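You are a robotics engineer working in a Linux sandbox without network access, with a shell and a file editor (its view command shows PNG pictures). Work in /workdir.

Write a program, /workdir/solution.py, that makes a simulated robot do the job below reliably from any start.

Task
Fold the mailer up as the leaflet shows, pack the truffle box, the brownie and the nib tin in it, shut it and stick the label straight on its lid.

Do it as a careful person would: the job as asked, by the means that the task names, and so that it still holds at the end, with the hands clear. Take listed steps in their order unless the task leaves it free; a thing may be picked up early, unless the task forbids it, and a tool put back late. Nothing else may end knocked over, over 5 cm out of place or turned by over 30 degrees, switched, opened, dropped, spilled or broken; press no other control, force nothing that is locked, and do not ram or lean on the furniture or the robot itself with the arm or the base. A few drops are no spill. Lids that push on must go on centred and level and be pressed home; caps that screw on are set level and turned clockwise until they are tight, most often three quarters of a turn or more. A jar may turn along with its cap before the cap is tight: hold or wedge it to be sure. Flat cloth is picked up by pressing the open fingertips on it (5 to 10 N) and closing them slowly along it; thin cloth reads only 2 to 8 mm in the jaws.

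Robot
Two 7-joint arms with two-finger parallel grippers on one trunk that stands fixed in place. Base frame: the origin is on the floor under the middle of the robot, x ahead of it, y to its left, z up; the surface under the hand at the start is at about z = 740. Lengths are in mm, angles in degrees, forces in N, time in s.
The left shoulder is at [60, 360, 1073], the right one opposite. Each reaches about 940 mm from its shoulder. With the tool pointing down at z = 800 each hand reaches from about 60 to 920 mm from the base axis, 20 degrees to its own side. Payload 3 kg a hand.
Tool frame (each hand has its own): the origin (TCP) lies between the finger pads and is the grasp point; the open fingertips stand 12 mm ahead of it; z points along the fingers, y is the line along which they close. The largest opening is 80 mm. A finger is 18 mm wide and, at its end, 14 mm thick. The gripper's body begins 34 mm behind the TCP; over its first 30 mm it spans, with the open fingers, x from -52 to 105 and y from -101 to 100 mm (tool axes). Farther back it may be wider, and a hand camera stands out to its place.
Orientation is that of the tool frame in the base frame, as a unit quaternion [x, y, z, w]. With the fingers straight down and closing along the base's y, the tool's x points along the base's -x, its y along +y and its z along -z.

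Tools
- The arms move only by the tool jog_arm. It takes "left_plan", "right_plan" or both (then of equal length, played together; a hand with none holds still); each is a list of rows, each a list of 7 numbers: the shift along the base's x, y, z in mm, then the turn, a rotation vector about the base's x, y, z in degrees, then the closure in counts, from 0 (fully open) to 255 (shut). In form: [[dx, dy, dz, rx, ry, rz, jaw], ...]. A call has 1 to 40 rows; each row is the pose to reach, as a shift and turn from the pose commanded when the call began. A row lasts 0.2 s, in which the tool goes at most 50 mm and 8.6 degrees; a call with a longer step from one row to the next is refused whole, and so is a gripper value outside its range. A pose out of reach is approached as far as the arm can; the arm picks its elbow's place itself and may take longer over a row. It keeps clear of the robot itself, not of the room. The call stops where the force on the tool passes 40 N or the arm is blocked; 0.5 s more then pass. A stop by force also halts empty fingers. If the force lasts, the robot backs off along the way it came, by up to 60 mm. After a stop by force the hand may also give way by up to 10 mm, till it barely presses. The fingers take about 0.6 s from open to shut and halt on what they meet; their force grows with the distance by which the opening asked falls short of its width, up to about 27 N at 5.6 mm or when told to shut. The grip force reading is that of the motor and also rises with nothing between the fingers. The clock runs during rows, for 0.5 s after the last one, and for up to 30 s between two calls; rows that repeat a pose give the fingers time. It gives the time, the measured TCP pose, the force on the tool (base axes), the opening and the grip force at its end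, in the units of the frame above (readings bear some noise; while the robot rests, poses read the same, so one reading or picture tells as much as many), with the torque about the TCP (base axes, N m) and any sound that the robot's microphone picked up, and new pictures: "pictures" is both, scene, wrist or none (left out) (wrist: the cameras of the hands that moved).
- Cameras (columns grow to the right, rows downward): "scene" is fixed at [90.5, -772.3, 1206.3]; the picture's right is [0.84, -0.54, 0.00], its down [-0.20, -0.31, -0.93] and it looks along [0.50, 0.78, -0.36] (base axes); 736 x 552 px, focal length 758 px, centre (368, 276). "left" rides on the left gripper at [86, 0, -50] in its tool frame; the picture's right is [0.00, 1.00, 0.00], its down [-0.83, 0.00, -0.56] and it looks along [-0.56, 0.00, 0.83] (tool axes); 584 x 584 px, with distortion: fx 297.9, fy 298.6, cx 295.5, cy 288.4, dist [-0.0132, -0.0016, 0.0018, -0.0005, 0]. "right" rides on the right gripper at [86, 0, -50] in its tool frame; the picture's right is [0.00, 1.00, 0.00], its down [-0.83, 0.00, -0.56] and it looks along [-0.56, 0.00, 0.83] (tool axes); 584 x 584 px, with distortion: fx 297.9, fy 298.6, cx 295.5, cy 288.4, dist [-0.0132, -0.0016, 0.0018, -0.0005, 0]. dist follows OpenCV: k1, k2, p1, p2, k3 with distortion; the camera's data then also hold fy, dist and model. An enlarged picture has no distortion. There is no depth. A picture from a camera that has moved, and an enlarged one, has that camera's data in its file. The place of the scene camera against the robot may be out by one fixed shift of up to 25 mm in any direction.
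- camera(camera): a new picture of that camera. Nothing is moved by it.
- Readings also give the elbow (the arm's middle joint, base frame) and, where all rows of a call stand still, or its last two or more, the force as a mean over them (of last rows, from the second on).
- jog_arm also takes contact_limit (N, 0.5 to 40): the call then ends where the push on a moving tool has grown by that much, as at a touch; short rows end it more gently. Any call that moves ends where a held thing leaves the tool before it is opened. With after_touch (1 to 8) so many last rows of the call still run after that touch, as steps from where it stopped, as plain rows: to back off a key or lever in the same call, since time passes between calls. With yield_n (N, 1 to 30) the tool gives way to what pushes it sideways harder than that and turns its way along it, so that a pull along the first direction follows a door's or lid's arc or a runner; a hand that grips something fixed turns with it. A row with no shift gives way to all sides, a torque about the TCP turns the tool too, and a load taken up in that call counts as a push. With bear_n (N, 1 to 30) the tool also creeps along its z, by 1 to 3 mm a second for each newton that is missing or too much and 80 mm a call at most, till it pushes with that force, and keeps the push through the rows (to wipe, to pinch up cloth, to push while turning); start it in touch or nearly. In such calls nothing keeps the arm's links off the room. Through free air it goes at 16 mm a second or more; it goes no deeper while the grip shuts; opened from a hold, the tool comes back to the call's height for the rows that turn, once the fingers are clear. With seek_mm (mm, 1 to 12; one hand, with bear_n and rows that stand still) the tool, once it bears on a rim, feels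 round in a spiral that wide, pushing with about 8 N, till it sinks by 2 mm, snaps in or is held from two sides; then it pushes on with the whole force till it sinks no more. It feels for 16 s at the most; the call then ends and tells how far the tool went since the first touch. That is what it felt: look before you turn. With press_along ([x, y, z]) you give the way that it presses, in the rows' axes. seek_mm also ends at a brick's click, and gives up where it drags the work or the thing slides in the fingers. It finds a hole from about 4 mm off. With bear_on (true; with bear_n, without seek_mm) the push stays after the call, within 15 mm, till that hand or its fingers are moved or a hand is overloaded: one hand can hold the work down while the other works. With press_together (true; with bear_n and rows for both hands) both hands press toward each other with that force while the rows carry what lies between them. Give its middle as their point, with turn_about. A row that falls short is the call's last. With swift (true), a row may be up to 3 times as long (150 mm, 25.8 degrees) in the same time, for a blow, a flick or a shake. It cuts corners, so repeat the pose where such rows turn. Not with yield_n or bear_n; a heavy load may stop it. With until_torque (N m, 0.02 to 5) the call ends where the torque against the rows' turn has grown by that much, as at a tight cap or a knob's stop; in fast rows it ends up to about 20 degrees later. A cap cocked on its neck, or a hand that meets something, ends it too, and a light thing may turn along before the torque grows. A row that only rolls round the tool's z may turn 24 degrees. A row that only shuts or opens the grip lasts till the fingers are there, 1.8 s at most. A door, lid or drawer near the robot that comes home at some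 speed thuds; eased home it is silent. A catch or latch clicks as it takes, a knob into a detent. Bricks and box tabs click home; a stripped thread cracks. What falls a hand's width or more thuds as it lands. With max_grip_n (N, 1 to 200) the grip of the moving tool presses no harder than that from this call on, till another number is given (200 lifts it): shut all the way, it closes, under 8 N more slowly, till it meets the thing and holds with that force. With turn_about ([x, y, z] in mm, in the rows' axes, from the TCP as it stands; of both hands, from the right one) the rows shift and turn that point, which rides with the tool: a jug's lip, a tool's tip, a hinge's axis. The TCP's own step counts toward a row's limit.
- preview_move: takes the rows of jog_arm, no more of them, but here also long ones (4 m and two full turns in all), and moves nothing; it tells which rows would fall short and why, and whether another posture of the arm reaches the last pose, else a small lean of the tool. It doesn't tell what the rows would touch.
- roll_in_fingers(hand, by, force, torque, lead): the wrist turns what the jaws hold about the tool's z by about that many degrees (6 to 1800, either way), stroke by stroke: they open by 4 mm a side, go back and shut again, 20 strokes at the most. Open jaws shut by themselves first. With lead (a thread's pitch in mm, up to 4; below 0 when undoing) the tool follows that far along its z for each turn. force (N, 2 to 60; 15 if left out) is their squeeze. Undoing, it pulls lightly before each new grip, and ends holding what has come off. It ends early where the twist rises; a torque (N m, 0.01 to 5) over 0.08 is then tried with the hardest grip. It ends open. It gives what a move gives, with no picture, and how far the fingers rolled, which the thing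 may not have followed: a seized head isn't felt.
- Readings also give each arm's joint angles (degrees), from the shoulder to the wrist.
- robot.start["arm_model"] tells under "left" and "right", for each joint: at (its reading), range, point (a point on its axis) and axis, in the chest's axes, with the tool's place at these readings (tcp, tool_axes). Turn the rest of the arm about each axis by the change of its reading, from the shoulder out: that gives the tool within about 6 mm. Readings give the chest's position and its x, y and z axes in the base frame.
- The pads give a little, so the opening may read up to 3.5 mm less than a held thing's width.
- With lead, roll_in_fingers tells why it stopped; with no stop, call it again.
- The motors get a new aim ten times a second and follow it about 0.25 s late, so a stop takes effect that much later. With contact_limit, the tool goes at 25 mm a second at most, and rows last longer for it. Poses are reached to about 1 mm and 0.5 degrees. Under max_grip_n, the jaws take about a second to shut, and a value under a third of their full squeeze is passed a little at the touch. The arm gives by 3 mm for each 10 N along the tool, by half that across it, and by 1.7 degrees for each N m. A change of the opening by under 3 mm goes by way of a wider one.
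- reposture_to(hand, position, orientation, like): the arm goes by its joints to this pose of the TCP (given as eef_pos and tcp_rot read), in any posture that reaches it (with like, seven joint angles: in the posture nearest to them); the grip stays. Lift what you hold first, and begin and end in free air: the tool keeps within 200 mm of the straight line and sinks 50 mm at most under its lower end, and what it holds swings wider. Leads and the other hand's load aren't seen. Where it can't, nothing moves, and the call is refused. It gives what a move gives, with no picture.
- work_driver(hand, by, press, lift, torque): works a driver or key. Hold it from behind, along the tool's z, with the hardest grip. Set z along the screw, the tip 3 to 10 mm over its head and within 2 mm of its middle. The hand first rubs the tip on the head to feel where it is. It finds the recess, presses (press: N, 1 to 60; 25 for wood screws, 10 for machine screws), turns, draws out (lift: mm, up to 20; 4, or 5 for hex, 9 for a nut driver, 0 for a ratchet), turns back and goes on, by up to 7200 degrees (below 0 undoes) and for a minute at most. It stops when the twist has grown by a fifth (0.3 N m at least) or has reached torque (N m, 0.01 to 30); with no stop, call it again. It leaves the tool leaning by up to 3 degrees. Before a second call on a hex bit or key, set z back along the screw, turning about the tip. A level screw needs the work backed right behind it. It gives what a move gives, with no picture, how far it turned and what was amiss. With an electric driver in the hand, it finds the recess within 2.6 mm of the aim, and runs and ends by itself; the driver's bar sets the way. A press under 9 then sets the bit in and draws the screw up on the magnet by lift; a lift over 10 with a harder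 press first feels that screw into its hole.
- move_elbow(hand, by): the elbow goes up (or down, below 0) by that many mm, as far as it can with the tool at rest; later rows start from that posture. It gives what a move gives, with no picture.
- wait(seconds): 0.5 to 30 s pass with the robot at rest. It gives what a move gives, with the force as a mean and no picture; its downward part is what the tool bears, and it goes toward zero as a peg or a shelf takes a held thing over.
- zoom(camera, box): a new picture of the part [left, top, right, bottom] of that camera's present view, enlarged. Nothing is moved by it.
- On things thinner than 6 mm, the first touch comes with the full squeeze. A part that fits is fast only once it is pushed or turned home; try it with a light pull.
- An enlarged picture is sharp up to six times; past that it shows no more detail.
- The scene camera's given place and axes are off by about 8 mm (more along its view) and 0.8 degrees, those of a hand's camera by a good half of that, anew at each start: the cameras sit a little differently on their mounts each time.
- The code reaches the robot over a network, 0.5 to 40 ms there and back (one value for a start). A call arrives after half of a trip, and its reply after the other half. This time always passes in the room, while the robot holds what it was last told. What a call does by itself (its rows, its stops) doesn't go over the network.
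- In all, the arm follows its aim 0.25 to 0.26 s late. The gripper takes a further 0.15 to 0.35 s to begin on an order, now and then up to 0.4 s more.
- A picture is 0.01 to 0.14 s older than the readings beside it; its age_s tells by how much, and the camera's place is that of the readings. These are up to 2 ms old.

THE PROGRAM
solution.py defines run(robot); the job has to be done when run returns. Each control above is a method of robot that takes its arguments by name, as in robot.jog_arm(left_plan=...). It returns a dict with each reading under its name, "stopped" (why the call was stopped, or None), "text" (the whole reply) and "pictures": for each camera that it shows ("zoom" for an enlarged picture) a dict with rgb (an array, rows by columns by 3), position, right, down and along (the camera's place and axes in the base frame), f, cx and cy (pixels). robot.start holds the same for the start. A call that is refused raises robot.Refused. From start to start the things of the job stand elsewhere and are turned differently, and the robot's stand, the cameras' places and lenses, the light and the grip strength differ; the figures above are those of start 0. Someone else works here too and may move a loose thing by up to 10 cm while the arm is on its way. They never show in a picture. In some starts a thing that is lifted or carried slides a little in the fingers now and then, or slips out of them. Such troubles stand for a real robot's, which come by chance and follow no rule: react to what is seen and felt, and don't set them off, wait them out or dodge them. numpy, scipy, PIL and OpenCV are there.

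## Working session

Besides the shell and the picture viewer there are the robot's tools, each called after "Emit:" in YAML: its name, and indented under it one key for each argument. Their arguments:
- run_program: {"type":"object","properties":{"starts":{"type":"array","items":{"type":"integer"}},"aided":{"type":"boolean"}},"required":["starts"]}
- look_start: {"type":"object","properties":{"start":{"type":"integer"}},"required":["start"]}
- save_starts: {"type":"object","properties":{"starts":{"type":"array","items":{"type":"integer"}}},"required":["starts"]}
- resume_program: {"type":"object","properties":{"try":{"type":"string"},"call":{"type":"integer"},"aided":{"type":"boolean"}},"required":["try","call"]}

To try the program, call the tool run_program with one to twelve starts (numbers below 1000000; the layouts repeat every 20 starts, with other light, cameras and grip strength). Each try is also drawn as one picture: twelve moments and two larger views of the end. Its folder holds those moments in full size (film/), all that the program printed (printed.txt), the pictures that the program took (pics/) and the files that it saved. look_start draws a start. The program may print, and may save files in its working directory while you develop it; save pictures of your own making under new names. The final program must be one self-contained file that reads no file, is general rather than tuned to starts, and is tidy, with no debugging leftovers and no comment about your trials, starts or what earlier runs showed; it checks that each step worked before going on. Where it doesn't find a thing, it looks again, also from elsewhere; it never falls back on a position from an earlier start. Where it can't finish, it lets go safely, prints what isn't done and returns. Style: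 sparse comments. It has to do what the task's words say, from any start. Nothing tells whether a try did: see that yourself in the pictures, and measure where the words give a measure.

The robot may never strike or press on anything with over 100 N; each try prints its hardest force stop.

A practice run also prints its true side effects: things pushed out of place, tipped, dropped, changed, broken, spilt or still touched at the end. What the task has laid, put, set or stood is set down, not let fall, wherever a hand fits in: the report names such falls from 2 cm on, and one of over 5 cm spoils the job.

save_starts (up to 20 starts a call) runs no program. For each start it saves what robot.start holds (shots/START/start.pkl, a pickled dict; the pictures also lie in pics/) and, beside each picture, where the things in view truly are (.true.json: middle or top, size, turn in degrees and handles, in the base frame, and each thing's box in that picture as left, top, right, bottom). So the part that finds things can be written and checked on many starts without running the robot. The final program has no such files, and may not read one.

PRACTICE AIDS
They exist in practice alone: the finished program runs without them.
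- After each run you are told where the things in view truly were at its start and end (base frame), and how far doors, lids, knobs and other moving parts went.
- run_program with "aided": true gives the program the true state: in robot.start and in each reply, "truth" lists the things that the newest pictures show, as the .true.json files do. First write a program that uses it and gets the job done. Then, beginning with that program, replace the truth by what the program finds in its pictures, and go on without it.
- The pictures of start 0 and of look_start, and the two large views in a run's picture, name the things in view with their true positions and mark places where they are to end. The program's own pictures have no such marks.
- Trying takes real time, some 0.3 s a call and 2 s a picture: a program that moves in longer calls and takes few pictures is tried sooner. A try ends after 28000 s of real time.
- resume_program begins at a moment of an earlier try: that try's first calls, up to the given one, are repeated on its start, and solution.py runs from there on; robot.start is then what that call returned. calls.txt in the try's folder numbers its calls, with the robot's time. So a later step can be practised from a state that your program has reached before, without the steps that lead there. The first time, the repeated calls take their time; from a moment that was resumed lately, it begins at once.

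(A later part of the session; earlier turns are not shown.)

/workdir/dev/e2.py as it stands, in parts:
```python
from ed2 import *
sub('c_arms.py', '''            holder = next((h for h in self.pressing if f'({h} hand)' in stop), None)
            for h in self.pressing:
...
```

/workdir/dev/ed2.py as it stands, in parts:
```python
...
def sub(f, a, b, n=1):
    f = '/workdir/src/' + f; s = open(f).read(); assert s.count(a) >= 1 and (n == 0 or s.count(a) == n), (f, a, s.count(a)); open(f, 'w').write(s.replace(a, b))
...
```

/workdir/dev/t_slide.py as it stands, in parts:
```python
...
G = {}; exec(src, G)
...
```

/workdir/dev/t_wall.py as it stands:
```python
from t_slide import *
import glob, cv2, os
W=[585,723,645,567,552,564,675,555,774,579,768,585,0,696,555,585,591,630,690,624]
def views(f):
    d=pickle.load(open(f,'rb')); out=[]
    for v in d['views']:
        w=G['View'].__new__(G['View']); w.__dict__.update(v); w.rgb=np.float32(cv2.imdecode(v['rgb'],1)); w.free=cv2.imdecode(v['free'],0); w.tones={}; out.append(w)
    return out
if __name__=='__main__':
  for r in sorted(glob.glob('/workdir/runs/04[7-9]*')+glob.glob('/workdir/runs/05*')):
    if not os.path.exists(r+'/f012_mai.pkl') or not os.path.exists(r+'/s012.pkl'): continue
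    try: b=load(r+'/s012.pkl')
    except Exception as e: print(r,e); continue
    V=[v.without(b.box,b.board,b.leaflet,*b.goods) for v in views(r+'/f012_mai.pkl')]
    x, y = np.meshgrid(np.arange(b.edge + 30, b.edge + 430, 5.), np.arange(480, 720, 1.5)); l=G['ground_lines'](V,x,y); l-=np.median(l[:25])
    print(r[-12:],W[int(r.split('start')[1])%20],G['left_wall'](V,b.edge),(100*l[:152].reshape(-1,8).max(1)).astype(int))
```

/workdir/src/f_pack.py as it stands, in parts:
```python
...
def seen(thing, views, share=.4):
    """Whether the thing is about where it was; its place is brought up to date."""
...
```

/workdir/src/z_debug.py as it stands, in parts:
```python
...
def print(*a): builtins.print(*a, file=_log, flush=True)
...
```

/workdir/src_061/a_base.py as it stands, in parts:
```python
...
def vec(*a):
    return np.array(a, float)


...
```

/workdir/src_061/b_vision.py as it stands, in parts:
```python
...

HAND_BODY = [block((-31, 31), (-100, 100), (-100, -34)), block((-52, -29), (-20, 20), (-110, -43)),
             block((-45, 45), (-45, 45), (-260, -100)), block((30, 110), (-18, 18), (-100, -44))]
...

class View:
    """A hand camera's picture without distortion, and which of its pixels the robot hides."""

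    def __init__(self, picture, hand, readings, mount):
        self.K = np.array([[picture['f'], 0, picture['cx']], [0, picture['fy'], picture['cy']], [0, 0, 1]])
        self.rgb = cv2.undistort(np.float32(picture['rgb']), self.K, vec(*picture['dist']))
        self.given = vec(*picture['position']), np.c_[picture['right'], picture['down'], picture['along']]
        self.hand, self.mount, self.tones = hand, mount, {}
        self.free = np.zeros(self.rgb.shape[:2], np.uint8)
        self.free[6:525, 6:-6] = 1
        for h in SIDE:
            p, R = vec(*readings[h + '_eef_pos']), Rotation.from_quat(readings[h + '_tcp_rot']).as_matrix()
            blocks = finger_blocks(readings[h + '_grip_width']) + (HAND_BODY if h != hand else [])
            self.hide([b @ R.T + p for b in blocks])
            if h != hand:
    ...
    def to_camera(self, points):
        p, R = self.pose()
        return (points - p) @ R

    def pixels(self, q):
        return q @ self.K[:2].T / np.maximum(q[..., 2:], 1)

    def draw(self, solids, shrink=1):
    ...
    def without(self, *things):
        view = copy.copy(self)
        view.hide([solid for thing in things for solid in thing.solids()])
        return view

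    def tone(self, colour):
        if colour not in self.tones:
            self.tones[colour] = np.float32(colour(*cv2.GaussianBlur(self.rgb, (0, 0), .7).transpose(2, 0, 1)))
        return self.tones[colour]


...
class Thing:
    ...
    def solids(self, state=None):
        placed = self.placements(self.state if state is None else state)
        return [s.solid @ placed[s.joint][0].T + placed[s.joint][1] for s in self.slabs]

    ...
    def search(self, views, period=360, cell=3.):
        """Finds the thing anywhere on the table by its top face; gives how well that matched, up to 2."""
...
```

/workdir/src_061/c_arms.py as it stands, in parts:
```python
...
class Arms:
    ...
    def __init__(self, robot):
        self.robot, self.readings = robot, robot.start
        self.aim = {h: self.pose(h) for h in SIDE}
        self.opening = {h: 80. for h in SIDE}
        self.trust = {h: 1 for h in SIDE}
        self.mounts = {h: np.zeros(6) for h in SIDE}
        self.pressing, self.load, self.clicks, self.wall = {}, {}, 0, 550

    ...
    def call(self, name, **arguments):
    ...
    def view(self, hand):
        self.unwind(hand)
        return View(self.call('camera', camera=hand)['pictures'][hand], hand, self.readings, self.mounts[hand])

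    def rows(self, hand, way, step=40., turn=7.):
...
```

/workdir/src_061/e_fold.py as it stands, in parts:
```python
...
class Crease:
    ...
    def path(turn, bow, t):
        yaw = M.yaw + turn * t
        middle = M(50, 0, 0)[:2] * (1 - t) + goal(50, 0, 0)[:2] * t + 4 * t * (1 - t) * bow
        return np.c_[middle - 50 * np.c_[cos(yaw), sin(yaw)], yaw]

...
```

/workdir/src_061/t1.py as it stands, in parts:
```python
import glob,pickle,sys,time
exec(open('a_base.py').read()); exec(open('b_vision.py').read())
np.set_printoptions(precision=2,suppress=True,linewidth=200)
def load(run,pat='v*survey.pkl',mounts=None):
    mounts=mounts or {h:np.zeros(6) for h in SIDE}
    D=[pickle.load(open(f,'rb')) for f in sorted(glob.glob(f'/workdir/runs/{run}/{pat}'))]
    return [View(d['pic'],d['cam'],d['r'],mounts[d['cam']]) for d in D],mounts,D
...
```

```bash
cd /workdir; cat src/f_pack.py src/g_main.py
```

```text
# ---------------------------------------------------------------- packing, shutting, labelling

# width, height of the grip over the thing's foot, grip force
GRIPS = {'truffle box': (40, 34, 12), 'brownie': (34, 19, 7), 'nib tin': (45, 22, 12)}
# where across the box the hand comes down and lets go, how high, and its lean, which keeps a finger off the wall
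BERTHS = {'truffle box': (50, 50, 42, 12), 'brownie': (-12, 1, 32, 0), 'nib tin': (-44, -44, 37.5, -5)}
# where across the box a thing should lie, and the height and lean of the hand that pushes it there
PUSHES = {'truffle box': (54, 35, 0), 'brownie': (1, 28, -8)}
CORNERS = [(56, 138), (-56, 98)]
LABEL_TOOL = rz(-12) @ rx(54) @ DOWN


def packing_place(b, favourite):
    tools = [('left', p, DOWN) for p in ((-45, 265, 90), (-35, 160, 100), (-8, 50, 135), (-5, -45, 40))]
    tools += [(h, (-56.5, v * s, z), sideways(h, 18, True)) for h, s in SIDE.items() for v, z in ((66, 47), (84, 130))]
    tools += [('right', (0, -275, 170), sideways('right', 55))]
    return b.best_place(tools, favourite, [(u, v, t.state[:2], 150) for t in b.unpacked() for u, v in CORNERS])


def shutting_place(b):
    tools = [(h, (u, v * s, z), sideways(h, lean)) for h, s in SIDE.items() for u, v, z, lean in
             ((-5, 107, 73, 84), (-5, 187, 100, 84), (116, 162, 92, 78), (116, 128, 92, 78), (58, 90, 92, 78))]
    return b.best_place(tools + [('right', (-30, -20, 80), sideways('right', 0, True))], (480, 10, 0))


def move_to(b, hand, goal):
    """Slides the folded mailer to the goal, unless it is about there."""
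    M = b.box.frame
    if np.linalg.norm(goal.origin - M.origin) > 22 or abs(wrap(goal.yaw - M.yaw)) > 7:
        put_back(b)
        take_hold(b, hand, goal)
        release(b, hand)


def lane(b, p, near, far):
    """The left hand's way from the mailer's front round its lid towards a point, between two heights."""
    M = b.box.frame
    u, v, _ = M.local(p)
    return [beside(b, 'left', M, -45, 265, near, M.R @ DOWN), beside(b, 'left', M, u, max(v, 265), far, M.R @ DOWN)]


def grip_pose(thing, height, most=20):
    """The hand over a thing; close to the shoulder the wrist leans away, so that the arm need not fold up."""
    F = Frame(*thing.state[:2], wrap(thing['yaw'] + 20, 180) - 20)
    p = F(-5, 0, height)
    axis = np.cross(UP, p - SHOULDER['left'])
    for lean in range(0, most + 1, 2):
        R = rotmat(lean * axis / np.linalg.norm(axis)) @ F.R @ DOWN
        if stretch('left', p, R[:, 2]) > FOLDED - 15:
            break
    return p, R


def finger_room(b, thing):
    """How far the fingers that come down round a thing stay from the other goods."""
    width, grip, _ = GRIPS[thing.name]
    p, R = grip_pose(thing, thing['z'] + grip, 14)
    fingers = np.vstack(finger_blocks(width + 22)) @ R.T + p
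    gaps = [-cv2.pointPolygonTest(other.slabs[0].outline, (u, v), True)
            for other in b.unpacked() if other is not thing
            for u, v, z in other.frame.local(fingers) if z < other['z'] + other.slabs[0].high + 1.5]
    return min(gaps, default=100)


def turn_tin(b, tin):
    """The tin is round, so its yaw is the one at which it is best gripped."""
    def merit(yaw):
        tin.expect('yaw', yaw, 0)
        return min(finger_room(b, tin), 15) - abs(yaw) / 30

    tin.expect('yaw', max(range(-90, 61, 15), key=merit), 0)


def seen(thing, views, share=.4):
    """Whether the thing is about where it was; its place is brought up to date."""
    before = thing.state.copy()
    thing.slack[:] = 10, 10, 10 * (thing.name != 'nib tin'), 0, 0
    if thing.fit(views, (20, 14, 8, 5, 3, 3))[0] > share and np.linalg.norm(thing.state[:2] - before[:2]) < 20:
        return True
    thing.state = before
    return False


def seek(b):
    """Finds the mailer, the board and the goods anew, since one of them is not where it was."""
    views = [b.view('left')] + park(b)
    b.look(views=views[1:], rough=True)
    views += b.station(590, 300, 34)
    b.find(b.board, views, b.box, share=.15)
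    for good in b.unpacked():
        good.state[3:], good.slack[3:] = (6, 0), 0
        b.find(good, views, share=.15)
        on_board = np.all(np.abs(b.board.frame.local(good.frame.origin))[:2] < (130, 70))
        good.expect('z', 3 if within(b.box.frame, good) else 12 * on_board, 0)
    park(b)


def look_at(b, thing):
    """Brings the left hand over a thing, and the places of the goods up to date."""
    if thing.name == 'nib tin':
        turn_tin(b, thing)
    for height in (140, thing['z'] + GRIPS[thing.name][1] + 50):
        b.go('left', (*grip_pose(thing, height), 80), rest=1)
        if not seen(thing, [b.view('left')]):
            seek(b)
            raise Failed(f'the {thing.name} is not where it was')


def pick_up(b, thing):
    hand = 'left'
    width, grip, force = GRIPS[thing.name]
    p, R = grip_pose(thing, thing['z'] + grip, 14)
    p[2] = max(p[2], over_table(p, R, width + 22, thing['z'] + 2)[2])
    b.go(hand, (p + 40 * UP, R, width + 22), rest=2)
    if not b.go(hand, (p,), step=5, rest=1, contact_limit=5):
        if b.pose(hand)[0][2] > p[2] + 5:
            b.shift(hand, 60 * UP)
            seek(b)
            raise Failed(f'the fingers do not get round the {thing.name}')
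        b.shift(hand, 1.5 * UP)
    b.go(hand, (None, None, width + 4), rest=1, max_grip_n=force)
    b.go(hand, (None, None, 0), rest=7)
    b.take(hand, thing.name, width - 14)
    b.go(hand, (p + 15 * UP, None, None, 8), (vec(*p[:2], TABLE + grip + 60),), step=20)


def put_down(b, hand, p, R):
    b.go(hand, (vec(*p[:2], b.aim[hand][0][2]), R), (p + 25 * UP,), step=25)
    b.go(hand, (p,), step=5, rest=1, contact_limit=4)
    del b.load[hand]
    b.go(hand, (None, None, min(b.width(hand) + 16, 80)), rest=5)
    b.shift(hand, 100 * UP, max_grip_n=200)


def move_tin(b, tin):
    """Sets the tin on a free part of the board."""
    look_at(b, tin)
    pick_up(b, tin)
    p, R = b.load['left'][2]
    offset, others = p - tin.frame(0, 0, tin['z']), [t.frame.origin for t in b.unpacked() if t is not tin]

    def merit(spot):
        apart = min(np.linalg.norm(spot - other) for other in others)
        return min(apart, 110) + min(stretch('left', spot + offset, R[:, 2]), FOLDED) - np.linalg.norm(spot - p) / 20

    spot = max((b.board.frame(u, v, 12) for u in steps(90, 15) for v in steps(30, 15)), key=merit)
    put_down(b, 'left', spot + offset, R)
    tin.state[[0, 1, 3]] = *spot[:2], 12


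def fetch(b, thing):
    b.both({'left': lane(b, thing.frame.origin, 130, 135), 'right': [(*side_view('right', b.box.frame, 275, 170), 80)]})
    look_at(b, thing)
    if thing is not b.goods[-1] and finger_room(b, thing) < 2:
        move_tin(b, b.goods[-1])
        look_at(b, thing)
    pick_up(b, thing)


def set_down(b, thing):
    hand, M = 'left', b.box.frame
    (width, grip, _), (v, berth, z, lean) = GRIPS[thing.name], BERTHS[thing.name]
    b.both({hand: [*lane(b, b.aim[hand][0], grip + 75, grip + 60)[::-1], (M(-25, v, grip + 76),)],
            'right': [side_view('right', M, 275, 170)]}, step=30, rest=1)
    M = b.look_again('right')
    p, held, twin = b.pose(hand)[0], vec(-5, 0, grip), copy.deepcopy(thing)
    twin.state[:] = *(p - M.R @ held)[:2], M.yaw, p[2] - held[2] - TABLE, 0
    twin.slack[:] = 5, 5, 2 * (thing.name != 'nib tin'), 4, 6
    if twin.fit([b.view(hand), b.view('right')], (20, 12, 8, 5, 3))[0] > .35:
        held = (p - twin.frame(0, 0, twin['z'])) @ M.R
    u, z, R = np.clip(4 + held[0], -14, -1), max(z, held[2] + 4), M.R @ rx(lean) @ DOWN
    b.go(hand, (M(u, v, grip + 78), R), rest=1)
    for _ in range(3):
        b.go(hand, (M(u, v, z),), step=5, rest=1, contact_limit=4)
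        height = M.local(b.pose(hand)[0])[2]
        if height < max(z + 3.5, held[2] + 19):
            break
        v, left_at = v + 4 * np.sign(lean), v
        b.go(hand, (M(u, left_at, height + 8), R), (M(u, v, height + 8),), step=4, rest=1)
    else:
        raise Failed(f'the {thing.name} does not go in')
    if not lean:
        b.go(hand, (M(u, berth, z if height < z + 2 else height + 1),), step=4, rest=1)
        v = berth
    del b.load[hand]
    thing.state[:] = *M(u - held[0], v + grip * sin(lean), 0)[:2], M.yaw, 3, 0
    b.go(hand, (None, None, width + 7), rest=5)
    b.go(hand, (M(u, v - 35 * sin(lean) - 3 * (not lean), 95),), step=25)


def push_over(b, thing):
    """Pushes a packed thing to the left if it leaves no room for the next; gives whether that was needed."""
    hand, M, half = 'left', b.box.frame, GRIPS[thing.name][0] / 2
    (at, v, _), (berth, z, lean) = M.local(thing.frame.origin), PUSHES[thing.name]
    if v > berth - 7:
        return False
    u, v = np.clip(at, -20, -1), max(v - half - 22 - 10 * abs(sin(thing['yaw'] - M.yaw)), -64)
    b.go(hand, (M(u, v, 85), M.R @ rx(lean) @ DOWN, 0), (M(u, v, 58),), step=20, rest=1)
    if b.go(hand, (M(u, v, z),), step=5, contact_limit=4):
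        b.go(hand, (M(u, berth - half - 14, z),), step=4, rest=1)
        thing.state[:2] = M(at, berth, 0)[:2]
    p = b.pose(hand)[0] + M.R @ vec(0, -4, 3)
    b.go(hand, (p, None, None, 4), (p + 60 * UP,))
    return True


def check_packed(b, thing):
    for _ in range(3):
        M = b.box.frame
        b.go('left', (M(-8, np.clip(M.local(thing.frame.origin)[1], -50, 50), 135), M.R @ DOWN, 80), rest=1, max_grip_n=200)
        if not (seen(thing, [b.view('left')], .3) and within(b.look('right'), thing)):
            b.go('left', beside(b, 'left', M, -45, 265, 135))
            seek(b)
            raise Failed(f'the {thing.name} is not seen in the mailer')
        if thing.name not in PUSHES or not push_over(b, thing):
            break
    b.done.add(thing.name)
    b.go('left', beside(b, 'left', M, -45, 265, 135))


def pack(b, thing):
    if not within(b.box.frame, thing):
        move_to(b, 'right', packing_place(b, (*b.box.state[:2], wrap(b.box['yaw']))))
        if 'left' not in b.load:
            fetch(b, thing)
        set_down(b, thing)
    else:
        M = b.box.frame
        b.both({'left': lane(b, M.origin, 135, 135)[:1], 'right': [side_view('right', M, 275, 170)]})
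    check_packed(b, thing)


def hold_rim(b, hand, M):
    s, R = SIDE[hand], M.R @ sideways(hand, 84)
    corner = R @ vec(-8.8, 0, TIP)
    b.go(hand, (M(-5, 175 * s, 100) - corner, R, 56), (M(-5, 135 * s, 73) - corner,),
         (M(-5, 95.5 * s, 69) - corner, None, None, 12))
    b.press(hand, 20)


def leave_rim(b, hand, M):
    p = b.pose(hand)[0]
    b.go(hand, (p + M.R @ vec(0, 2 * SIDE[hand], 16), None, None, 8), (p + M.R @ vec(0, 90 * SIDE[hand], 30),), step=25)


def fold_wing(b, hand, M):
    wing = f'{hand} wing'
    if wing not in b.done:
        squeeze_flap(b, hand, lambda d, r: M(56.5 - d, (87 + r * (.88 if r > 0 else 1)) * SIDE[hand], 89),
                     M.R @ sideways(hand, 78), 30, 5)
        b.box.expect(wing, 94, 3)
        b.done.add(wing)


def lid_way(lean):
    return vec(-sin(lean), 0, cos(lean))


def tuck_crease(lean):
    return vec(56.5, 0, 62.5) + 109.5 * lid_way(lean)


def fold_tuck(b, M):
    box, hand = b.box, 'right'

    def at(lean, fold, v=70, width=0):
        Q = ry(-lean - fold)
        return M(*(tuck_crease(lean) + Q @ vec(0, -v, 41 + (v - 70) * .2))), M.R @ Q @ sideways(hand, 77), width

    box.expect('lid', box['lid'], 5)
    b.go(hand, (M(20, -210, 170),), at(box['back'] + box['lid'] - 90, box['tuck'], 160, 50), rest=1)
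    b.look(hand, slack=1.5)
    lean, fold = box['back'] + box['lid'] - 90, box['tuck']
    b.go(hand, at(lean, fold, 70, 50), step=20)
    b.go(hand, at(lean, fold), rest=3)
    if b.width(hand) < 1:
        raise Failed('the tuck flap was missed')
    box.expect('tuck', 59, 12)
    b.go(hand, *[at(lean - a / 10, a) for a in between(fold + 5, 114, 4.7)], rest=1)
    b.call('wait', seconds=5)
    b.go(hand, *[at(lean - (a - 60) / 6, a) for a in between(114, 62, 7)])
    if b.width(hand) < 1:
        raise Failed('the tuck flap slipped out of the fingers')
    box.expect('tuck', 60, 4)
    b.done.add('tuck flap')
    b.go(hand, at(lean, 62, 70, 22), rest=2)
    b.go(hand, at(lean, 62, 160, 22), (M(40, -220, 170), M.R @ sideways(hand, 70)), step=25, rest=1)
    b.look(hand, slack=1.5)


def close_lid(b, M):
    """One finger rides behind the lid and one on the tuck flap, which they steer in behind the front wall."""
    hand, R = 'right', M.R @ sideways('right', 0, True)

    def behind(lean, back, width=56):
        p = tuck_crease(lean) - back * lid_way(lean) + 1.5 * lid_way(lean - 90)
        return M(*(p + vec(-width / 2, -20, TIP))), R, width

    def roof(lean, fold):
        span = vec(-56, 0, 0) - 1.5 * (lid_way(lean + fold - 90) - lid_way(lean - 90))
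        return behind(lean, np.linalg.solve(np.c_[lid_way(lean), lid_way(lean + fold)][::2], span[::2])[0])

    first = np.clip(b.box['back'] + b.box['lid'] - 100, -12, 38)
    b.go(hand, (*beside(b, hand, M, 20, 250, 200, M.R @ sideways(hand, 30)), 80), beside(b, hand, M, 30, 230, 260, R),
         (behind(first, 8, 80)[0] + 75 * UP,))
    b.box.expect('lid', 50, 25)
    b.go(hand, *[behind(a, np.interp(a, [10, 50], [8, 14]), 80) for a in between(first, 50, 4)], step=20)
    b.go(hand, *[behind(50, 14, width) for width in (74, 68, 62, 56, 56)])
    marks = np.array([(50, 56), (51, 75), (52, 90), (54, 105), (55, 114), (60, 114), (67, 109)])
    for first, last in zip(marks, marks[1:]):
        b.go(hand, *[roof(*mark) for mark in np.linspace(first, last, int((np.abs(last - first) / (2, 4)).max()) + 2)[1:]])
    b.go(hand, *[behind(*mark) for mark in ((69, 50), (71, 42), (74, 34), (78, 28), (82, 25))])
    b.go(hand, *[behind(a, 24) for a in (84, 86, 88)])
    b.press(hand, 10)
    b.call('wait', seconds=3)
    b.go(hand, (b.aim[hand][0] + 20 * UP, None, None, 8), (M(-10, -40, 190),))


def shut(b):
    M = b.box.frame
    b.both({h: [beside(b, h, M, -40), (*side_view(h, M), 56)] for h in SIDE}, rest=1)
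    M = b.look(*SIDE)
    if 'left wing' not in b.done:
        hold_rim(b, 'right', M)
        M = b.look_again('left')
        fold_wing(b, 'left', M)
    hold_rim(b, 'left', M)
    if 'right' in b.pressing:
        leave_rim(b, 'right', M)
    else:
        M = b.look_again('right')
    if 'tuck flap' not in b.done:
        fold_tuck(b, M)
    if 'right wing' not in b.done:
        b.go('right', (M(70, -190, 105),))
        fold_wing(b, 'right', b.box.frame)
    close_lid(b, b.box.frame)
    leave_rim(b, 'left', M)
    b.go('left', side_view('left', M), rest=1)
    check_shut(b)


def check_shut(b):
    box, views = b.box, [b.view(h).without(b.board) for h in SIDE]
    for hinge in ('back', 'lid', 'tuck'):
        box.expect(hinge, 90, 1)
    box.scan(box.scorer(views), lid=np.arange(0, -91, -6), x=steps(3, 3), y=steps(3, 3))
    if box['lid'] < 80:
        box.expect('lid', box['lid'], 8)
        box.expect('tuck', 70, 10)
        raise Failed('the lid does not stay shut')
    box.expect('lid', 90, 1)
    b.look(views=views)


def peel_label(b):
    label, hand = b.label, 'right'
    for _ in range(4):
        L = label.frame
        b.go(hand, (vec(*b.aim[hand][0][:2], TABLE + 200),), (L(0, 0, 190), L.R @ DOWN, 80), rest=1)
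        view = b.view(hand)
        if label.fit([view], (20, 14, 8, 5, 3, 3))[0] > .6 and np.linalg.norm(label.frame.origin - L.origin) < 20:
            break
        views = [view] + park(b)
        b.find(label, views, b.leaflet)
        place_feeder(b, views)
        park(b)
    else:
        raise Failed('the label is not seen clearly')
    L = label.frame
    b.go(hand, (L(-60, -120, 150), L.R @ rx(30) @ DOWN), (L(-42, -70, 98), L.R @ LABEL_TOOL, 26), (L(-37, -48, 87),))
    b.go(hand, (L(-33, -27, 80),), step=5, rest=1)
    b.go(hand, (None, None, 0), rest=4)
    b.take(hand, 'label', -1)
    b.go(hand, (L(-40, -24, 93),), (L(-110, -21, 103),), step=6)
    b.go(hand, (L(-130, -20, 160),))


def label_tool(F, z):
    """The right hand's pose with the label's far corner so high over the lid."""
    return F(*(vec(40, 8, 63.5 + z) + rz(-12) @ rx(-36) @ rz(12) @ vec(-73, -55, 0))), F.R @ LABEL_TOOL


def aim_label(b):
    """Shows the held label to the left camera, before the lid; gives the frame that lays it straight."""
    M = b.box.frame
    F = Frame(*M(0, 58, 0)[:2], M.yaw)
    b.go('right', label_tool(M, 70), label_tool(F, 32), rest=1)
    M, usual = b.look_again('left'), vec(-2, -13.5, 114)
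    label, views = make_block('label', pale, 80, 56, .5, usual[2], rz(-12)[:, 0]), [b.view('left')]
    label.state[:], label.slack[:] = (*F(*usual)[:2], F.yaw + 7, usual[2], -38), (5, 4, 6, 2, 2)
    share, size = label.fit(views, (10, 7, 5, 3, 3))
    if share < .3 or size < 12:
        del b.load['right']
        raise Failed('the label is not seen in the fingers')
    off = np.clip(F.local(label.frame.origin) - usual - (6, 0, 0), (-8, -2, 0), 8)
    return Frame(*M(*-off)[:2], M.yaw + np.clip(1.5 - wrap(label['yaw'] - F.yaw), -10, 10))


def stick_label(b):
    """The right hand lays the label's far corner on the lid, where a left finger pins it before the jaws open."""
    M, tool = b.box.frame, rz(-30) @ sideways('left', 24, True)
    if 'right' not in b.load:
        peel_label(b)
    b.go('left', (*at_ease('left', M(24, 200, 215), M.R @ tool), 0), rest=1)
    b.look('left')
    F, M = aim_label(b), b.box.frame
    corners = tip_corners(M.R @ tool)
    corner = corners[corners[:, 2] < corners[:, 2].min() + .5].mean(0)

    def finger(z, v=-4):
        return M(26, v, 63 + z) - corner, M.R @ tool, 0

    b.both({'right': [label_tool(F, 32)] * 2 + [label_tool(F, 14)], 'left': [finger(40, 60)]}, rest=1)
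    b.both({'right': [label_tool(F, 0)], 'left': [finger(14)]}, step=5, rest=1)
    b.go('left', finger(3), step=3, rest=1)
    del b.load['right']
    b.done.add('label')
    b.both({'right': [(None, None, 16), (None, None, 28), (label_tool(F, -2)[0], None, 38)],
            'left': [finger(0), finger(-2)]}, step=1.5, rest=2)
    b.bear('left', 8, 5)
    b.shift('right', M.R @ vec(0, -35, 3), step=4)
    b.go('right', (b.aim['right'][0] + M.R @ vec(-20, -90, 80),), side_view('right', M, 260, 170))
    b.let_go('left', 60)


def smooth_label(b):
    label, M = b.label, b.box.frame
    b.both({'left': [(M(20, 0, 170), M.R @ DOWN, 22)], 'right': [side_view('right', M, 275, 170)]}, rest=1)
    M = b.look(*SIDE)
    label.colour, label.state[:], label.slack[:] = pale, (*M(0, -20, 0)[:2], M.yaw, 62, 0), (8, 8, 5, 1.5, 2)
    views = [b.view(h) for h in SIDE]
    label.scan(label.scorer(views), x=steps(12, 4), y=steps(12, 4), yaw=steps(10, 5))
    if label.fit(views)[0] < .35:
        raise Failed('the label is not seen on the lid')
    L = label.frame
    for u in (29, 10, -10, -29):
        b.go('left', (L(u, 0, 72 + TIP), L.R @ DOWN), (L(u, 0, 65.5 + u / 30 + TIP), None, None, 6))
        b.bear('left', 5, 6)
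        b.go('left', (b.pose('left')[0] + 10 * UP,))
    b.go('left', (M(0, 60, 200),), beside(b, 'left', M, -20, 230, 220))
    if abs(wrap(L.yaw - M.yaw, 180)) > 6:
        print('The label sits askew.')


# ---------------------------------------------------------------- the job

def clear_hands(b):
    """Lets go of the mailer, backs out along the fingers and looks at it from above."""
    for hand in SIDE:
        p, R = b.aim[hand] = b.pose(hand)
        if b.load.get(hand, [None])[0] == 'front wall':
            del b.load[hand]
        with tolerated(f'back the {hand} hand out'):
            if hand not in b.load:
                b.go(hand, (None, None, min(b.width(hand) + 14, 80)), rest=4)
                b.go(hand, (None,), max_grip_n=200)
            if p[2] < TABLE + 240:
                b.go(hand, (p + 8 * UP - 10 * R[:, 2], None, None, 6), at_ease(hand, p + 30 * UP - 80 * R[:, 2], R), step=20)
    if b.edge:
        with tolerated('look at the mailer'):
            b.look(views=park(b), rough=True)


def put_back(b):
    """Sets what is still in a hand down where it came from."""
    for hand, (name, _, pose) in list(b.load.items()):
        with tolerated(f'put the {name} back'):
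            put_down(b, hand, *pose)
            clear_hands(b)


def stages(b):
    return [('find the things', lambda: survey(b)),
            ('square up the mailer', lambda: square_up(b)),
            ('fold the front wall', lambda: fold_front(b)),
            ('fold the back wall', lambda: fold_back(b)),
            ('fold the left side', lambda: fold_side(b, 'left')),
            ('fold the right side', lambda: fold_side(b, 'right')),
            *((f'pack the {thing.name}', lambda thing=thing: pack(b, thing)) for thing in b.goods),
            ('make room for shutting', lambda: move_to(b, 'left', shutting_place(b))),
            ('shut the mailer', lambda: shut(b)),
            ('stick the label on', lambda: 'label' in b.done or stick_label(b)),
            ('press the label down', lambda: smooth_label(b))]


def run(robot):
    b = Job(robot)
    work(b, stages(b))


def work(b, todo):
    while todo:
        what, stage = todo[0]
        if any(map(b.wound_up, SIDE)):
            clear_hands(b)
        for _ in range(6):
            try:
                stage()
                break
            except Failed as trouble:
                print(f'Trouble while trying to {what}: {trouble}')
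                clear_hands(b)
        else:
            put_back(b)
            print('Not done: ' + ', '.join(what for what, _ in todo) + '.')
            return
        todo.pop(0)
    print('Done.')
```

```bash
cd /workdir/dev; cat > t_board.py <<'E'
from t_wall import *
import sys
np.set_printoptions(precision=2)
f=sys.argv[1]; d=pickle.load(open(f,'rb')); V=views(f); box=G['make_mailer'](); box.state=d['after']
clear=[v.without(box) for v in V]
board=G['make_block']('board',G['brown'],260,140,12)
print(board.search(clear,180), board.state, {k:(t['centre'],t['yaw'],t.get('size')) for k,t in d['truth'].items() if 'board' in k})
x, y = np.meshgrid(np.arange(140, 1050, 3.), np.arange(-680, 680, 3.), indexing='ij')
ground = np.stack([x, y, np.full_like(x, 752)], -1)
total, count,rgb = np.zeros_like(x), np.full_like(x, .3),0
for view in clear:
    q = view.to_camera(ground); px = view.pixels(q); seen = (G['sample'](view.free, px) > .9) & (q[..., 2] > 20)
    total += seen * np.clip(4 * G['sample'](view.tone(G['brown']), px) - 2, -1, 1); count += seen; rgb=rgb+seen[...,None]*G['sample'](view.rgb,px)
m=np.uint8((total/count+1)*127)
im=np.hstack([np.dstack([m]*3),np.uint8(rgb/count[...,None])[...,::-1]])
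cv2.imwrite('/tmp/m.png',np.vstack([cv2.resize(im,None,fx=1.4,fy=1.4),cv2.resize(np.hstack([np.uint8(np.clip(v.rgb,0,255))[...,::-1] for v in V[:4]]),(int(round(im.shape[1]*1.4)),317))]))
E
python3 t_board.py ../runs/062_start260/f012_mai.pkl
```

```text
0.4288334 [680.   271.   -21.52   0.     0.  ] {'small beech board': ([687.0, 290.0, 746.0], 70.0, [140.0, 260.0, 12.0])}
```

View /tmp/m.png

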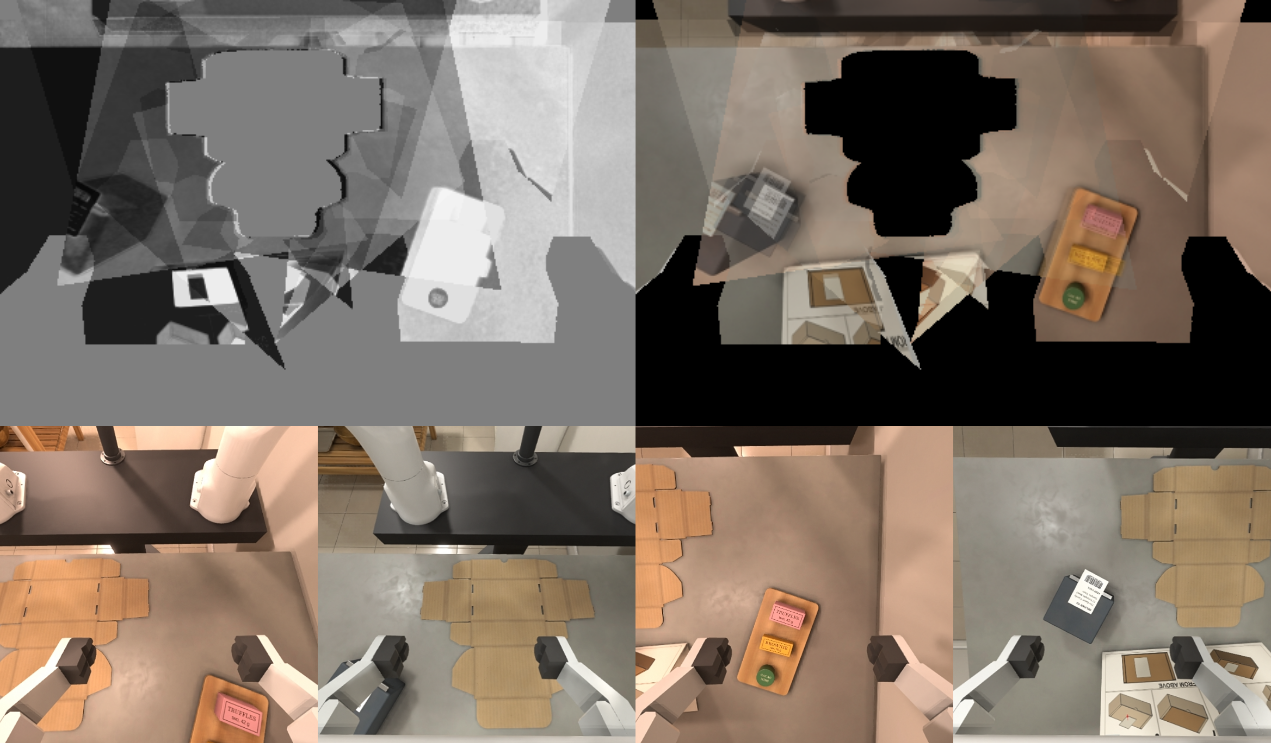

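```bash
cd /workdir/dev; ls ../shots | wc -l; ls ../shots | head -100 | tr '\n' ' '; cat > t_wb.py <<'E'
import glob, cv2, numpy as np, re
np.set_printoptions(precision=2, suppress=True, linewidth=200)
seen={}
for f in sorted(glob.glob('/workdir/runs/*/pics/000_left.png')+glob.glob('/workdir/shots/*/pics/*_left.png')):
    m=re.search(r'start(\d+)|shots/(\d+)',f); seen.setdefault(int(m[1] or m[2]),f)
rows=[]
for s,f in sorted(seen.items()):
    for h in ('left','right'):
        im=cv2.imread(f.replace('left',h))
        if im is None: continue
        im=np.float32(im[...,::-1])
        fing=np.vstack([im[470:540,10:50].reshape(-1,3),im[470:540,-50:-10].reshape(-1,3)])
        body=im[574:583,100:480].reshape(-1,3)
        c=lambda p:(np.median(p[:,0]/p[:,1]),np.median(p[:,2]/p[:,1]),np.median(p[:,1]))
        tab=im[390:560,150:430].reshape(-1,3)
        rows.append((s,h=='right',*c(fing),*c(body),*c(tab)))
R=np.array(rows); print(len(R)); print(np.percentile(R[:,2:],[0,5,25,50,75,95,100],axis=0))
o=np.argsort(R[:,5]/R[:,6]); print(R[o[:6]]); print(R[o[-10:]])
E
python3 t_wb.py
```

```text
25
0 1 10 11 119 12 13 14 15 16 17 18 19 2 3 39 4 5 59 6 7 79 8 9 99 148
[[  0.92   0.84  73.     0.96   0.85  82.     0.96   0.83  90.  ]
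 [  0.97   0.89  87.     0.99   0.88  99.35   1.     0.88 105.35]
 [  1.     0.92 103.     1.01   0.92 121.75   1.02   0.91 126.  ]
 [  1.02   0.95 115.     1.04   0.94 140.5    1.04   0.93 142.5 ]
 [  1.04   0.97 131.     1.06   0.97 163.     1.06   0.95 167.25]
 [  1.08   1.01 154.95   1.1    1.01 198.     1.09   0.98 195.65]
 [  1.22   1.04 216.5    1.24   1.03 254.     1.25   1.   254.  ]]
[[152.     1.     0.97   1.    89.     0.98   1.03 114.     1.02   0.94 126.  ]
 [172.     0.     0.96   1.02 137.     0.98   1.02 135.     0.98   0.99 152.  ]
 [ 16.     0.     0.98   1.   119.     0.99   1.02 153.     1.     0.98 135.  ]
 [214.     1.     0.99   1.01 112.     1.     1.03 132.     1.     0.98 173.  ]
 [262.     0.     0.99   1.01 142.     1.     1.03 176.     1.01   0.99 160.  ]
 [144.     1.     0.92   1.03 125.     0.96   0.99 118.     0.96   0.97 177.  ]]
[[269.     0.     1.05   0.94 104.     1.11   0.91 102.     1.08   0.92 100.  ]
 [ 39.     1.     1.04   0.93  85.     1.08   0.89  87.     1.05   0.9  131.  ]
 [222.     1.     1.04   0.89 128.     1.07   0.88 132.     1.03   0.92 213.  ]
 [140.     1.     1.1    0.89 103.     1.11   0.9  140.     1.08   0.91 175.  ]
 [145.     1.     1.09   0.91 128.     1.12   0.9  131.     1.08   0.93 224.  ]
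 [254.     1.     0.99   0.99 113.     1.07   0.86 123.     1.03   0.92 156.  ]
 [133.     0.     1.08   0.87 141.     1.1    0.87 175.     1.11   0.86 154.  ]
 [105.     0.     1.09   0.84  73.     1.1    0.86 100.     1.11   0.84  90.  ]
 [  1.     0.     1.15   0.85 110.     1.17   0.85 124.     1.18   0.83 118.  ]
 [260.     0.     1.22   0.85 117.     1.24   0.85 158.     1.25   0.85 148.  ]]
```

View /workdir/runs/062_start260/pics/000_left.png

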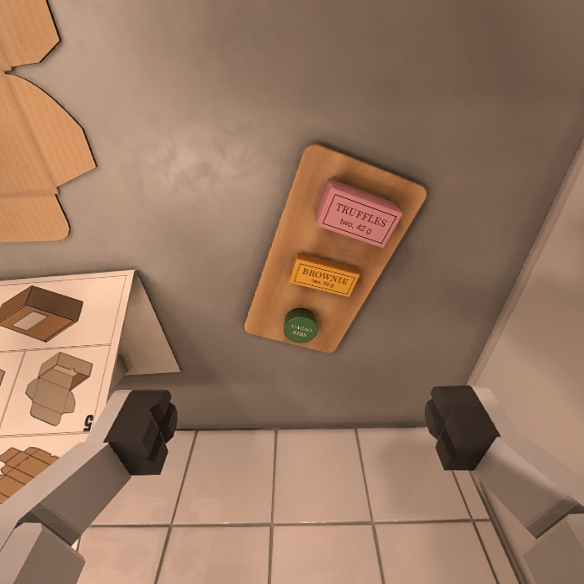

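```bash
cd /workdir/dev; cat > t_wb2.py <<'E'
from t_wall import *
import re
np.set_printoptions(precision=3, suppress=True, linewidth=200)
seen={}
for f in sorted(glob.glob('/workdir/runs/*/f012_mai.pkl')): seen[int(re.search(r'start(\d+)',f)[1])]=f
def med(p):
    p=p[(p.min(1)>45)&(p.max(1)<240)]; return np.median(p/p[:,1:2],axis=0)[[0,2]]
rows=[]
for s,f in sorted(seen.items()):
    d=pickle.load(open(f,'rb')); V=views(f)
    if len(V)<8: continue
    box=G['make_mailer'](); box.state[:3]=d['after'][:3]
    for h in ('left','right'):
        im=np.float32(cv2.imread(os.path.dirname(f)+f'/pics/000_{h}.png')[...,::-1])
        vs=[v for v in V if v.hand==h]
        tab=np.vstack([v.rgb[v.without(box).free>0][::7] for v in vs[1:3]])
        card=np.vstack([v.rgb[(v.draw(box.solids())*v.free)>0][::7] for v in vs[1:3]])
        rows.append((s,h=='right',*med(im.reshape(-1,3)),*med(np.vstack([v.rgb[::3,::3].reshape(-1,3) for v in vs[:1]])),*med(tab),*np.median(card/np.maximum(card[:,1:2],1),axis=0)[[0,2]]))
R=np.array(rows); print(len(R)); print(np.percentile(R[:,2:],[0,5,25,50,75,95,100],axis=0))
for k in (2,4):
  print('resid',k); Q=np.c_[R[:,6:8]/R[:,k:k+2],R[:,8:10]/R[:,k:k+2]]; print(np.percentile(Q,[0,5,25,50,75,95,100],axis=0)); print(R[np.argsort(Q[:,0]/Q[:,1])[[0,1,2,-3,-2,-1]]])
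E
python3 t_wb2.py
```

```text
76
[[0.955 0.832 0.956 0.832 0.947 0.835 1.107 0.667]
 [0.985 0.873 0.983 0.875 0.98  0.88  1.151 0.699]
 [1.013 0.908 1.008 0.915 1.008 0.912 1.183 0.725]
 [1.037 0.927 1.036 0.937 1.03  0.934 1.206 0.738]
 [1.064 0.947 1.067 0.96  1.061 0.953 1.242 0.752]
 [1.099 0.974 1.101 0.984 1.094 0.977 1.272 0.772]
 [1.247 0.984 1.244 1.007 1.236 1.    1.425 0.782]]
resid 2
[[0.974 0.992 1.127 0.785]
 [0.987 0.994 1.147 0.79 ]
 [0.992 0.999 1.156 0.794]
 [0.995 1.005 1.166 0.796]
 [0.998 1.012 1.173 0.799]
 [1.    1.019 1.176 0.804]
 [1.003 1.041 1.183 0.812]]
[[254.      1.      1.037   0.906   1.024   0.935   1.01    0.943   1.206   0.731]
 [133.      1.      1.106   0.867   1.091   0.896   1.079   0.895   1.247   0.703]
 [172.      1.      1.043   0.952   1.031   0.986   1.027   0.978   1.215   0.764]
 [207.      0.      1.04    0.907   1.042   0.919   1.044   0.903   1.201   0.726]
 [172.      0.      0.986   0.982   0.979   0.99    0.985   0.974   1.156   0.779]
 [235.      0.      1.      0.945   0.992   0.964   1.      0.938   1.173   0.752]]
resid 4
[[0.985 0.973 1.139 0.769]
 [0.988 0.983 1.145 0.777]
 [0.992 0.992 1.157 0.784]
 [0.995 0.997 1.169 0.789]
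 [1.    1.001 1.178 0.794]
 [1.005 1.009 1.183 0.801]
 [1.009 1.019 1.189 0.805]]
[[184.      1.      1.081   0.886   1.094   0.873   1.078   0.89    1.269   0.699]
 [207.      1.      1.02    0.916   1.028   0.913   1.015   0.924   1.177   0.727]
 [254.      1.      1.037   0.906   1.024   0.935   1.01    0.943   1.206   0.731]
 [172.      0.      0.986   0.982   0.979   0.99    0.985   0.974   1.156   0.779]
 [228.      0.      1.048   0.906   1.041   0.921   1.045   0.902   1.231   0.717]
 [235.      0.      1.      0.945   0.992   0.964   1.      0.938   1.173   0.752]]
```

Emit:
save_starts:
  starts: [1000,1001,1002,1003,1004,1005,1006,1007,1008,1009,1010,1011,1012,1013,1014,1015,1016,1017,1018,1019]

```text
shots/1000: start.pkl, pics/000_scene.true.json, pics/000_right.true.json, pics/000_left.true.json
shots/1001: start.pkl, pics/000_scene.true.json, pics/000_right.true.json, pics/000_left.true.json
shots/1002: start.pkl, pics/000_scene.true.json, pics/000_right.true.json, pics/000_left.true.json
shots/1003: start.pkl, pics/000_scene.true.json, pics/000_right.true.json, pics/000_left.true.json
shots/1004: start.pkl, pics/000_scene.true.json, pics/000_right.true.json, pics/000_left.true.json
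shots/1005: start.pkl, pics/000_scene.true.json, pics/000_right.true.json, pics/000_left.true.json
shots/1006: start.pkl, pics/000_scene.true.json, pics/000_right.true.json, pics/000_left.true.json
shots/1007: start.pkl, pics/000_scene.true.json, pics/000_right.true.json, pics/000_left.true.json
shots/1008: start.pkl, pics/000_scene.true.json, pics/000_right.true.json, pics/000_left.true.json
shots/1009: start.pkl, pics/000_scene.true.json, pics/000_right.true.json, pics/000_left.true.json
shots/1010: start.pkl, pics/000_scene.true.json, pics/000_right.true.json, pics/000_left.true.json
shots/1011: start.pkl, pics/000_scene.true.json, pics/000_right.true.json, pics/000_left.true.json
shots/1012: start.pkl, pics/000_scene.true.json, pics/000_right.true.json, pics/000_left.true.json
shots/1013: start.pkl, pics/000_scene.true.json, pics/000_right.true.json, pics/000_left.true.json
shots/1014: start.pkl, pics/000_scene.true.json, pics/000_right.true.json, pics/000_left.true.json
shots/1015: start.pkl, pics/000_scene.true.json, pics/000_right.true.json, pics/000_left.true.json
shots/1016: start.pkl, pics/000_scene.true.json, pics/000_right.true.json, pics/000_left.true.json
shots/1017: start.pkl, pics/000_scene.true.json, pics/000_right.true.json, pics/000_left.true.json
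shots/1018: start.pkl, pics/000_scene.true.json, pics/000_right.true.json, pics/000_left.true.json
shots/1019: start.pkl, pics/000_scene.true.json, pics/000_right.true.json, pics/000_left.true.json
```

```bash
cd /workdir/dev; cat ed2.py; python3 - <<'E'
from ed2 import *
sub('b_vision.py', '''class View:
    """A hand camera's picture without distortion, and which of its pixels the robot hides."""

    def __init__(self, picture, hand, readings, mount):
        self.K = np.array([[picture['f'], 0, picture['cx']], [0, picture['fy'], picture['cy']], [0, 0, 1]])
        self.rgb = cv2.undistort(np.float32(picture['rgb']), self.K, vec(*picture['dist']))
''', '''def white_balance(picture):
    """Curves that take a camera's colour cast away; most of what it sees at first is the same grey."""
    rgb = np.float32(picture['rgb']).reshape(-1, 3)
    rgb = rgb[(rgb.min(1) > 30) & (rgb.max(1) < 245)]
    gains = np.clip(GREY / np.median(rgb / rgb[:, 1:2], 0), .7, 1.25)
    return np.float32([np.interp(range(256), [0, 200, 255], [0, 200 * gain, 255]) for gain in gains])


class View:
    """A hand camera's picture without distortion, and which of its pixels the robot hides."""

    def __init__(self, picture, hand, readings, mount, curves):
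        self.K = np.array([[picture['f'], 0, picture['cx']], [0, picture['fy'], picture['cy']], [0, 0, 1]])
        self.rgb = cv2.undistort(curves[np.arange(3), np.uint8(picture['rgb'])], self.K, vec(*picture['dist']))
''')
sub('b_vision.py', '''HAND_BODY = [''', '''GREY = vec(1.037, 1, .927)
HAND_BODY = [''')
sub('c_arms.py', '''        return View(self.call('camera', camera=hand)['pictures'][hand], hand, self.readings, self.mounts[hand])
''', '''        picture = self.call('camera', camera=hand)['pictures'][hand]
        if hand not in self.curves:
            self.curves[hand] = white_balance(picture)
        return View(picture, hand, self.readings, self.mounts[hand], self.curves[hand])
''')
sub('c_arms.py', '''self.pressing, self.load, self.clicks, self.wall = {}, {}, 0, 550''', '''self.curves, self.pressing, self.load, self.clicks, self.wall = {}, {}, {}, 0, 550''')
E
grep -n "View(" *.py | head
```

```text
import re
def sub(f, a, b, n=1):
    f = '/workdir/src/' + f; s = open(f).read(); assert s.count(a) >= 1 and (n == 0 or s.count(a) == n), (f, a, s.count(a)); open(f, 'w').write(s.replace(a, b))
def fun(f, name, new):
    """replace a whole def"""
    f = '/workdir/src/' + f; s = open(f).read(); m = re.search(r'^( *)def ' + name + r'\(.*\n(?:(?:\1 .*)?\n)*', s, re.M); assert m, name
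    tail = re.search(r'\n*$', m[0])[0]
    open(f, 'w').write(s[:m.start()] + (new.strip('\n') + tail if new else '') + s[m.end():])
e1.py:6:        return View(self.call('camera', camera=hand)['pictures'][hand], hand, self.readings, self.mounts[hand])
```

```bash
cd /workdir/dev; sed -i 's/GREY = vec(1.037, 1, .927)/GREY = vec(1.036, 1, .937)/' ../src/b_vision.py; cat > t_wb3.py <<'E'
import glob, cv2, numpy as np, re
np.set_printoptions(precision=2, suppress=True, linewidth=200)
seen={}
for f in sorted(glob.glob('/workdir/runs/*/pics/000_left.png')+glob.glob('/workdir/shots/*/pics/*_left.png')):
    m=re.search(r'start(\d+)|shots/(\d+)',f); seen.setdefault(int(m[1] or m[2]),f)
rows=[];fs=[]
for s,f in sorted(seen.items()):
    for h in ('left','right'):
        im=cv2.imread(f.replace('left',h))
        if im is None: continue
        im=np.float32(im[...,::-1]); p=im.reshape(-1,3); g=im[...,1]
        noise=np.median(np.abs(g-cv2.medianBlur(g,3))[50:-50,50:-50]); n2=np.median(np.abs(g-cv2.GaussianBlur(g,(0,0),2)))
        gr=lambda s:np.percentile(np.hypot(*np.gradient(cv2.GaussianBlur(g,(0,0),s))),99.7)
        rows.append((s,h=='right',*np.median(p/np.maximum(p[:,1:2],1),0)[[0,2]],np.median(g),n2,gr(.6)/gr(2.5),(p.max(1)>250).mean())); fs.append(f.replace('left',h))
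R=np.array(rows); print(len(R)); print(np.percentile(R[:,2:],[0,5,25,50,75,95,100],axis=0))
pick=[np.argmin(R[:,4]),np.argmax(R[:,4]),np.argmax(R[:,5]),np.argmin(R[:,6]),np.argmax(R[:,7]),np.argmin(R[:,2]/R[:,3])]
for k,name in ((4,'bright'),(5,'noise'),(6,'sharp'),(2,'r')): o=np.argsort(R[:,k]); print(name,[(int(R[i,0]),int(R[i,1]),round(R[i,k],2)) for i in [*o[:5],*o[-5:]]])
print(R[pick]); ims=[cv2.resize(cv2.imread(fs[i]),(400,400),interpolation=cv2.INTER_AREA) for i in pick]
cv2.imwrite('/tmp/m.png',np.vstack([np.hstack(ims[:3]),np.hstack(ims[3:])]))
E
python3 t_wb3.py
```

```text
188
[[  0.95   0.82  68.     0.68   1.97   0.  ]
 [  0.99   0.87  93.35   0.74   2.13   0.  ]
 [  1.02   0.91 106.     0.8    2.38   0.  ]
 [  1.04   0.93 116.     0.86   2.55   0.  ]
 [  1.06   0.94 128.25   0.91   2.8    0.  ]
 [  1.09   0.97 145.65   1.01   3.08   0.02]
 [  1.25   0.98 240.     1.29   3.47   0.48]]
bright [(105, 0, np.float64(68.0)), (3, 0, np.float64(88.0)), (149, 0, np.float64(88.0)), (39, 0, np.float64(90.0)), (14, 0, np.float64(91.0)), (4, 1, np.float64(150.0)), (222, 1, np.float64(155.0)), (1003, 1, np.float64(166.0)), (10, 0, np.float64(172.0)), (9, 1, np.float64(240.0))]
noise [(140, 0, np.float64(0.68)), (105, 0, np.float64(0.71)), (238, 0, np.float64(0.71)), (100, 0, np.float64(0.72)), (1017, 0, np.float64(0.72)), (10, 0, np.float64(1.04)), (223, 1, np.float64(1.07)), (145, 1, np.float64(1.08)), (105, 1, np.float64(1.08)), (9, 1, np.float64(1.29))]
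sharp [(18, 1, np.float64(1.97)), (4, 1, np.float64(1.99)), (1006, 1, np.float64(1.99)), (17, 1, np.float64(2.01)), (14, 1, np.float64(2.02)), (18, 0, np.float64(3.22)), (222, 0, np.float64(3.32)), (223, 1, np.float64(3.34)), (5, 0, np.float64(3.4)), (145, 1, np.float64(3.47))]
r [(144, 1, np.float64(0.95)), (1011, 0, np.float64(0.97)), (1001, 0, np.float64(0.97)), (149, 1, np.float64(0.97)), (11, 0, np.float64(0.98)), (133, 0, np.float64(1.1)), (140, 0, np.float64(1.11)), (105, 0, np.float64(1.11)), (1, 0, np.float64(1.17)), (260, 0, np.float64(1.25))]
[[105.     0.     1.11   0.82  68.     0.71   2.61   0.  ]
 [  9.     1.     1.     0.95 240.     1.29   2.54   0.48]
 [  9.     1.     1.     0.95 240.     1.29   2.54   0.48]
 [ 18.     1.     1.07   0.9  103.     0.74   1.97   0.  ]
 [  9.     1.     1.     0.95 240.     1.29   2.54   0.48]
 [144.     1.     0.95   0.97 142.     0.85   2.15   0.  ]]
```

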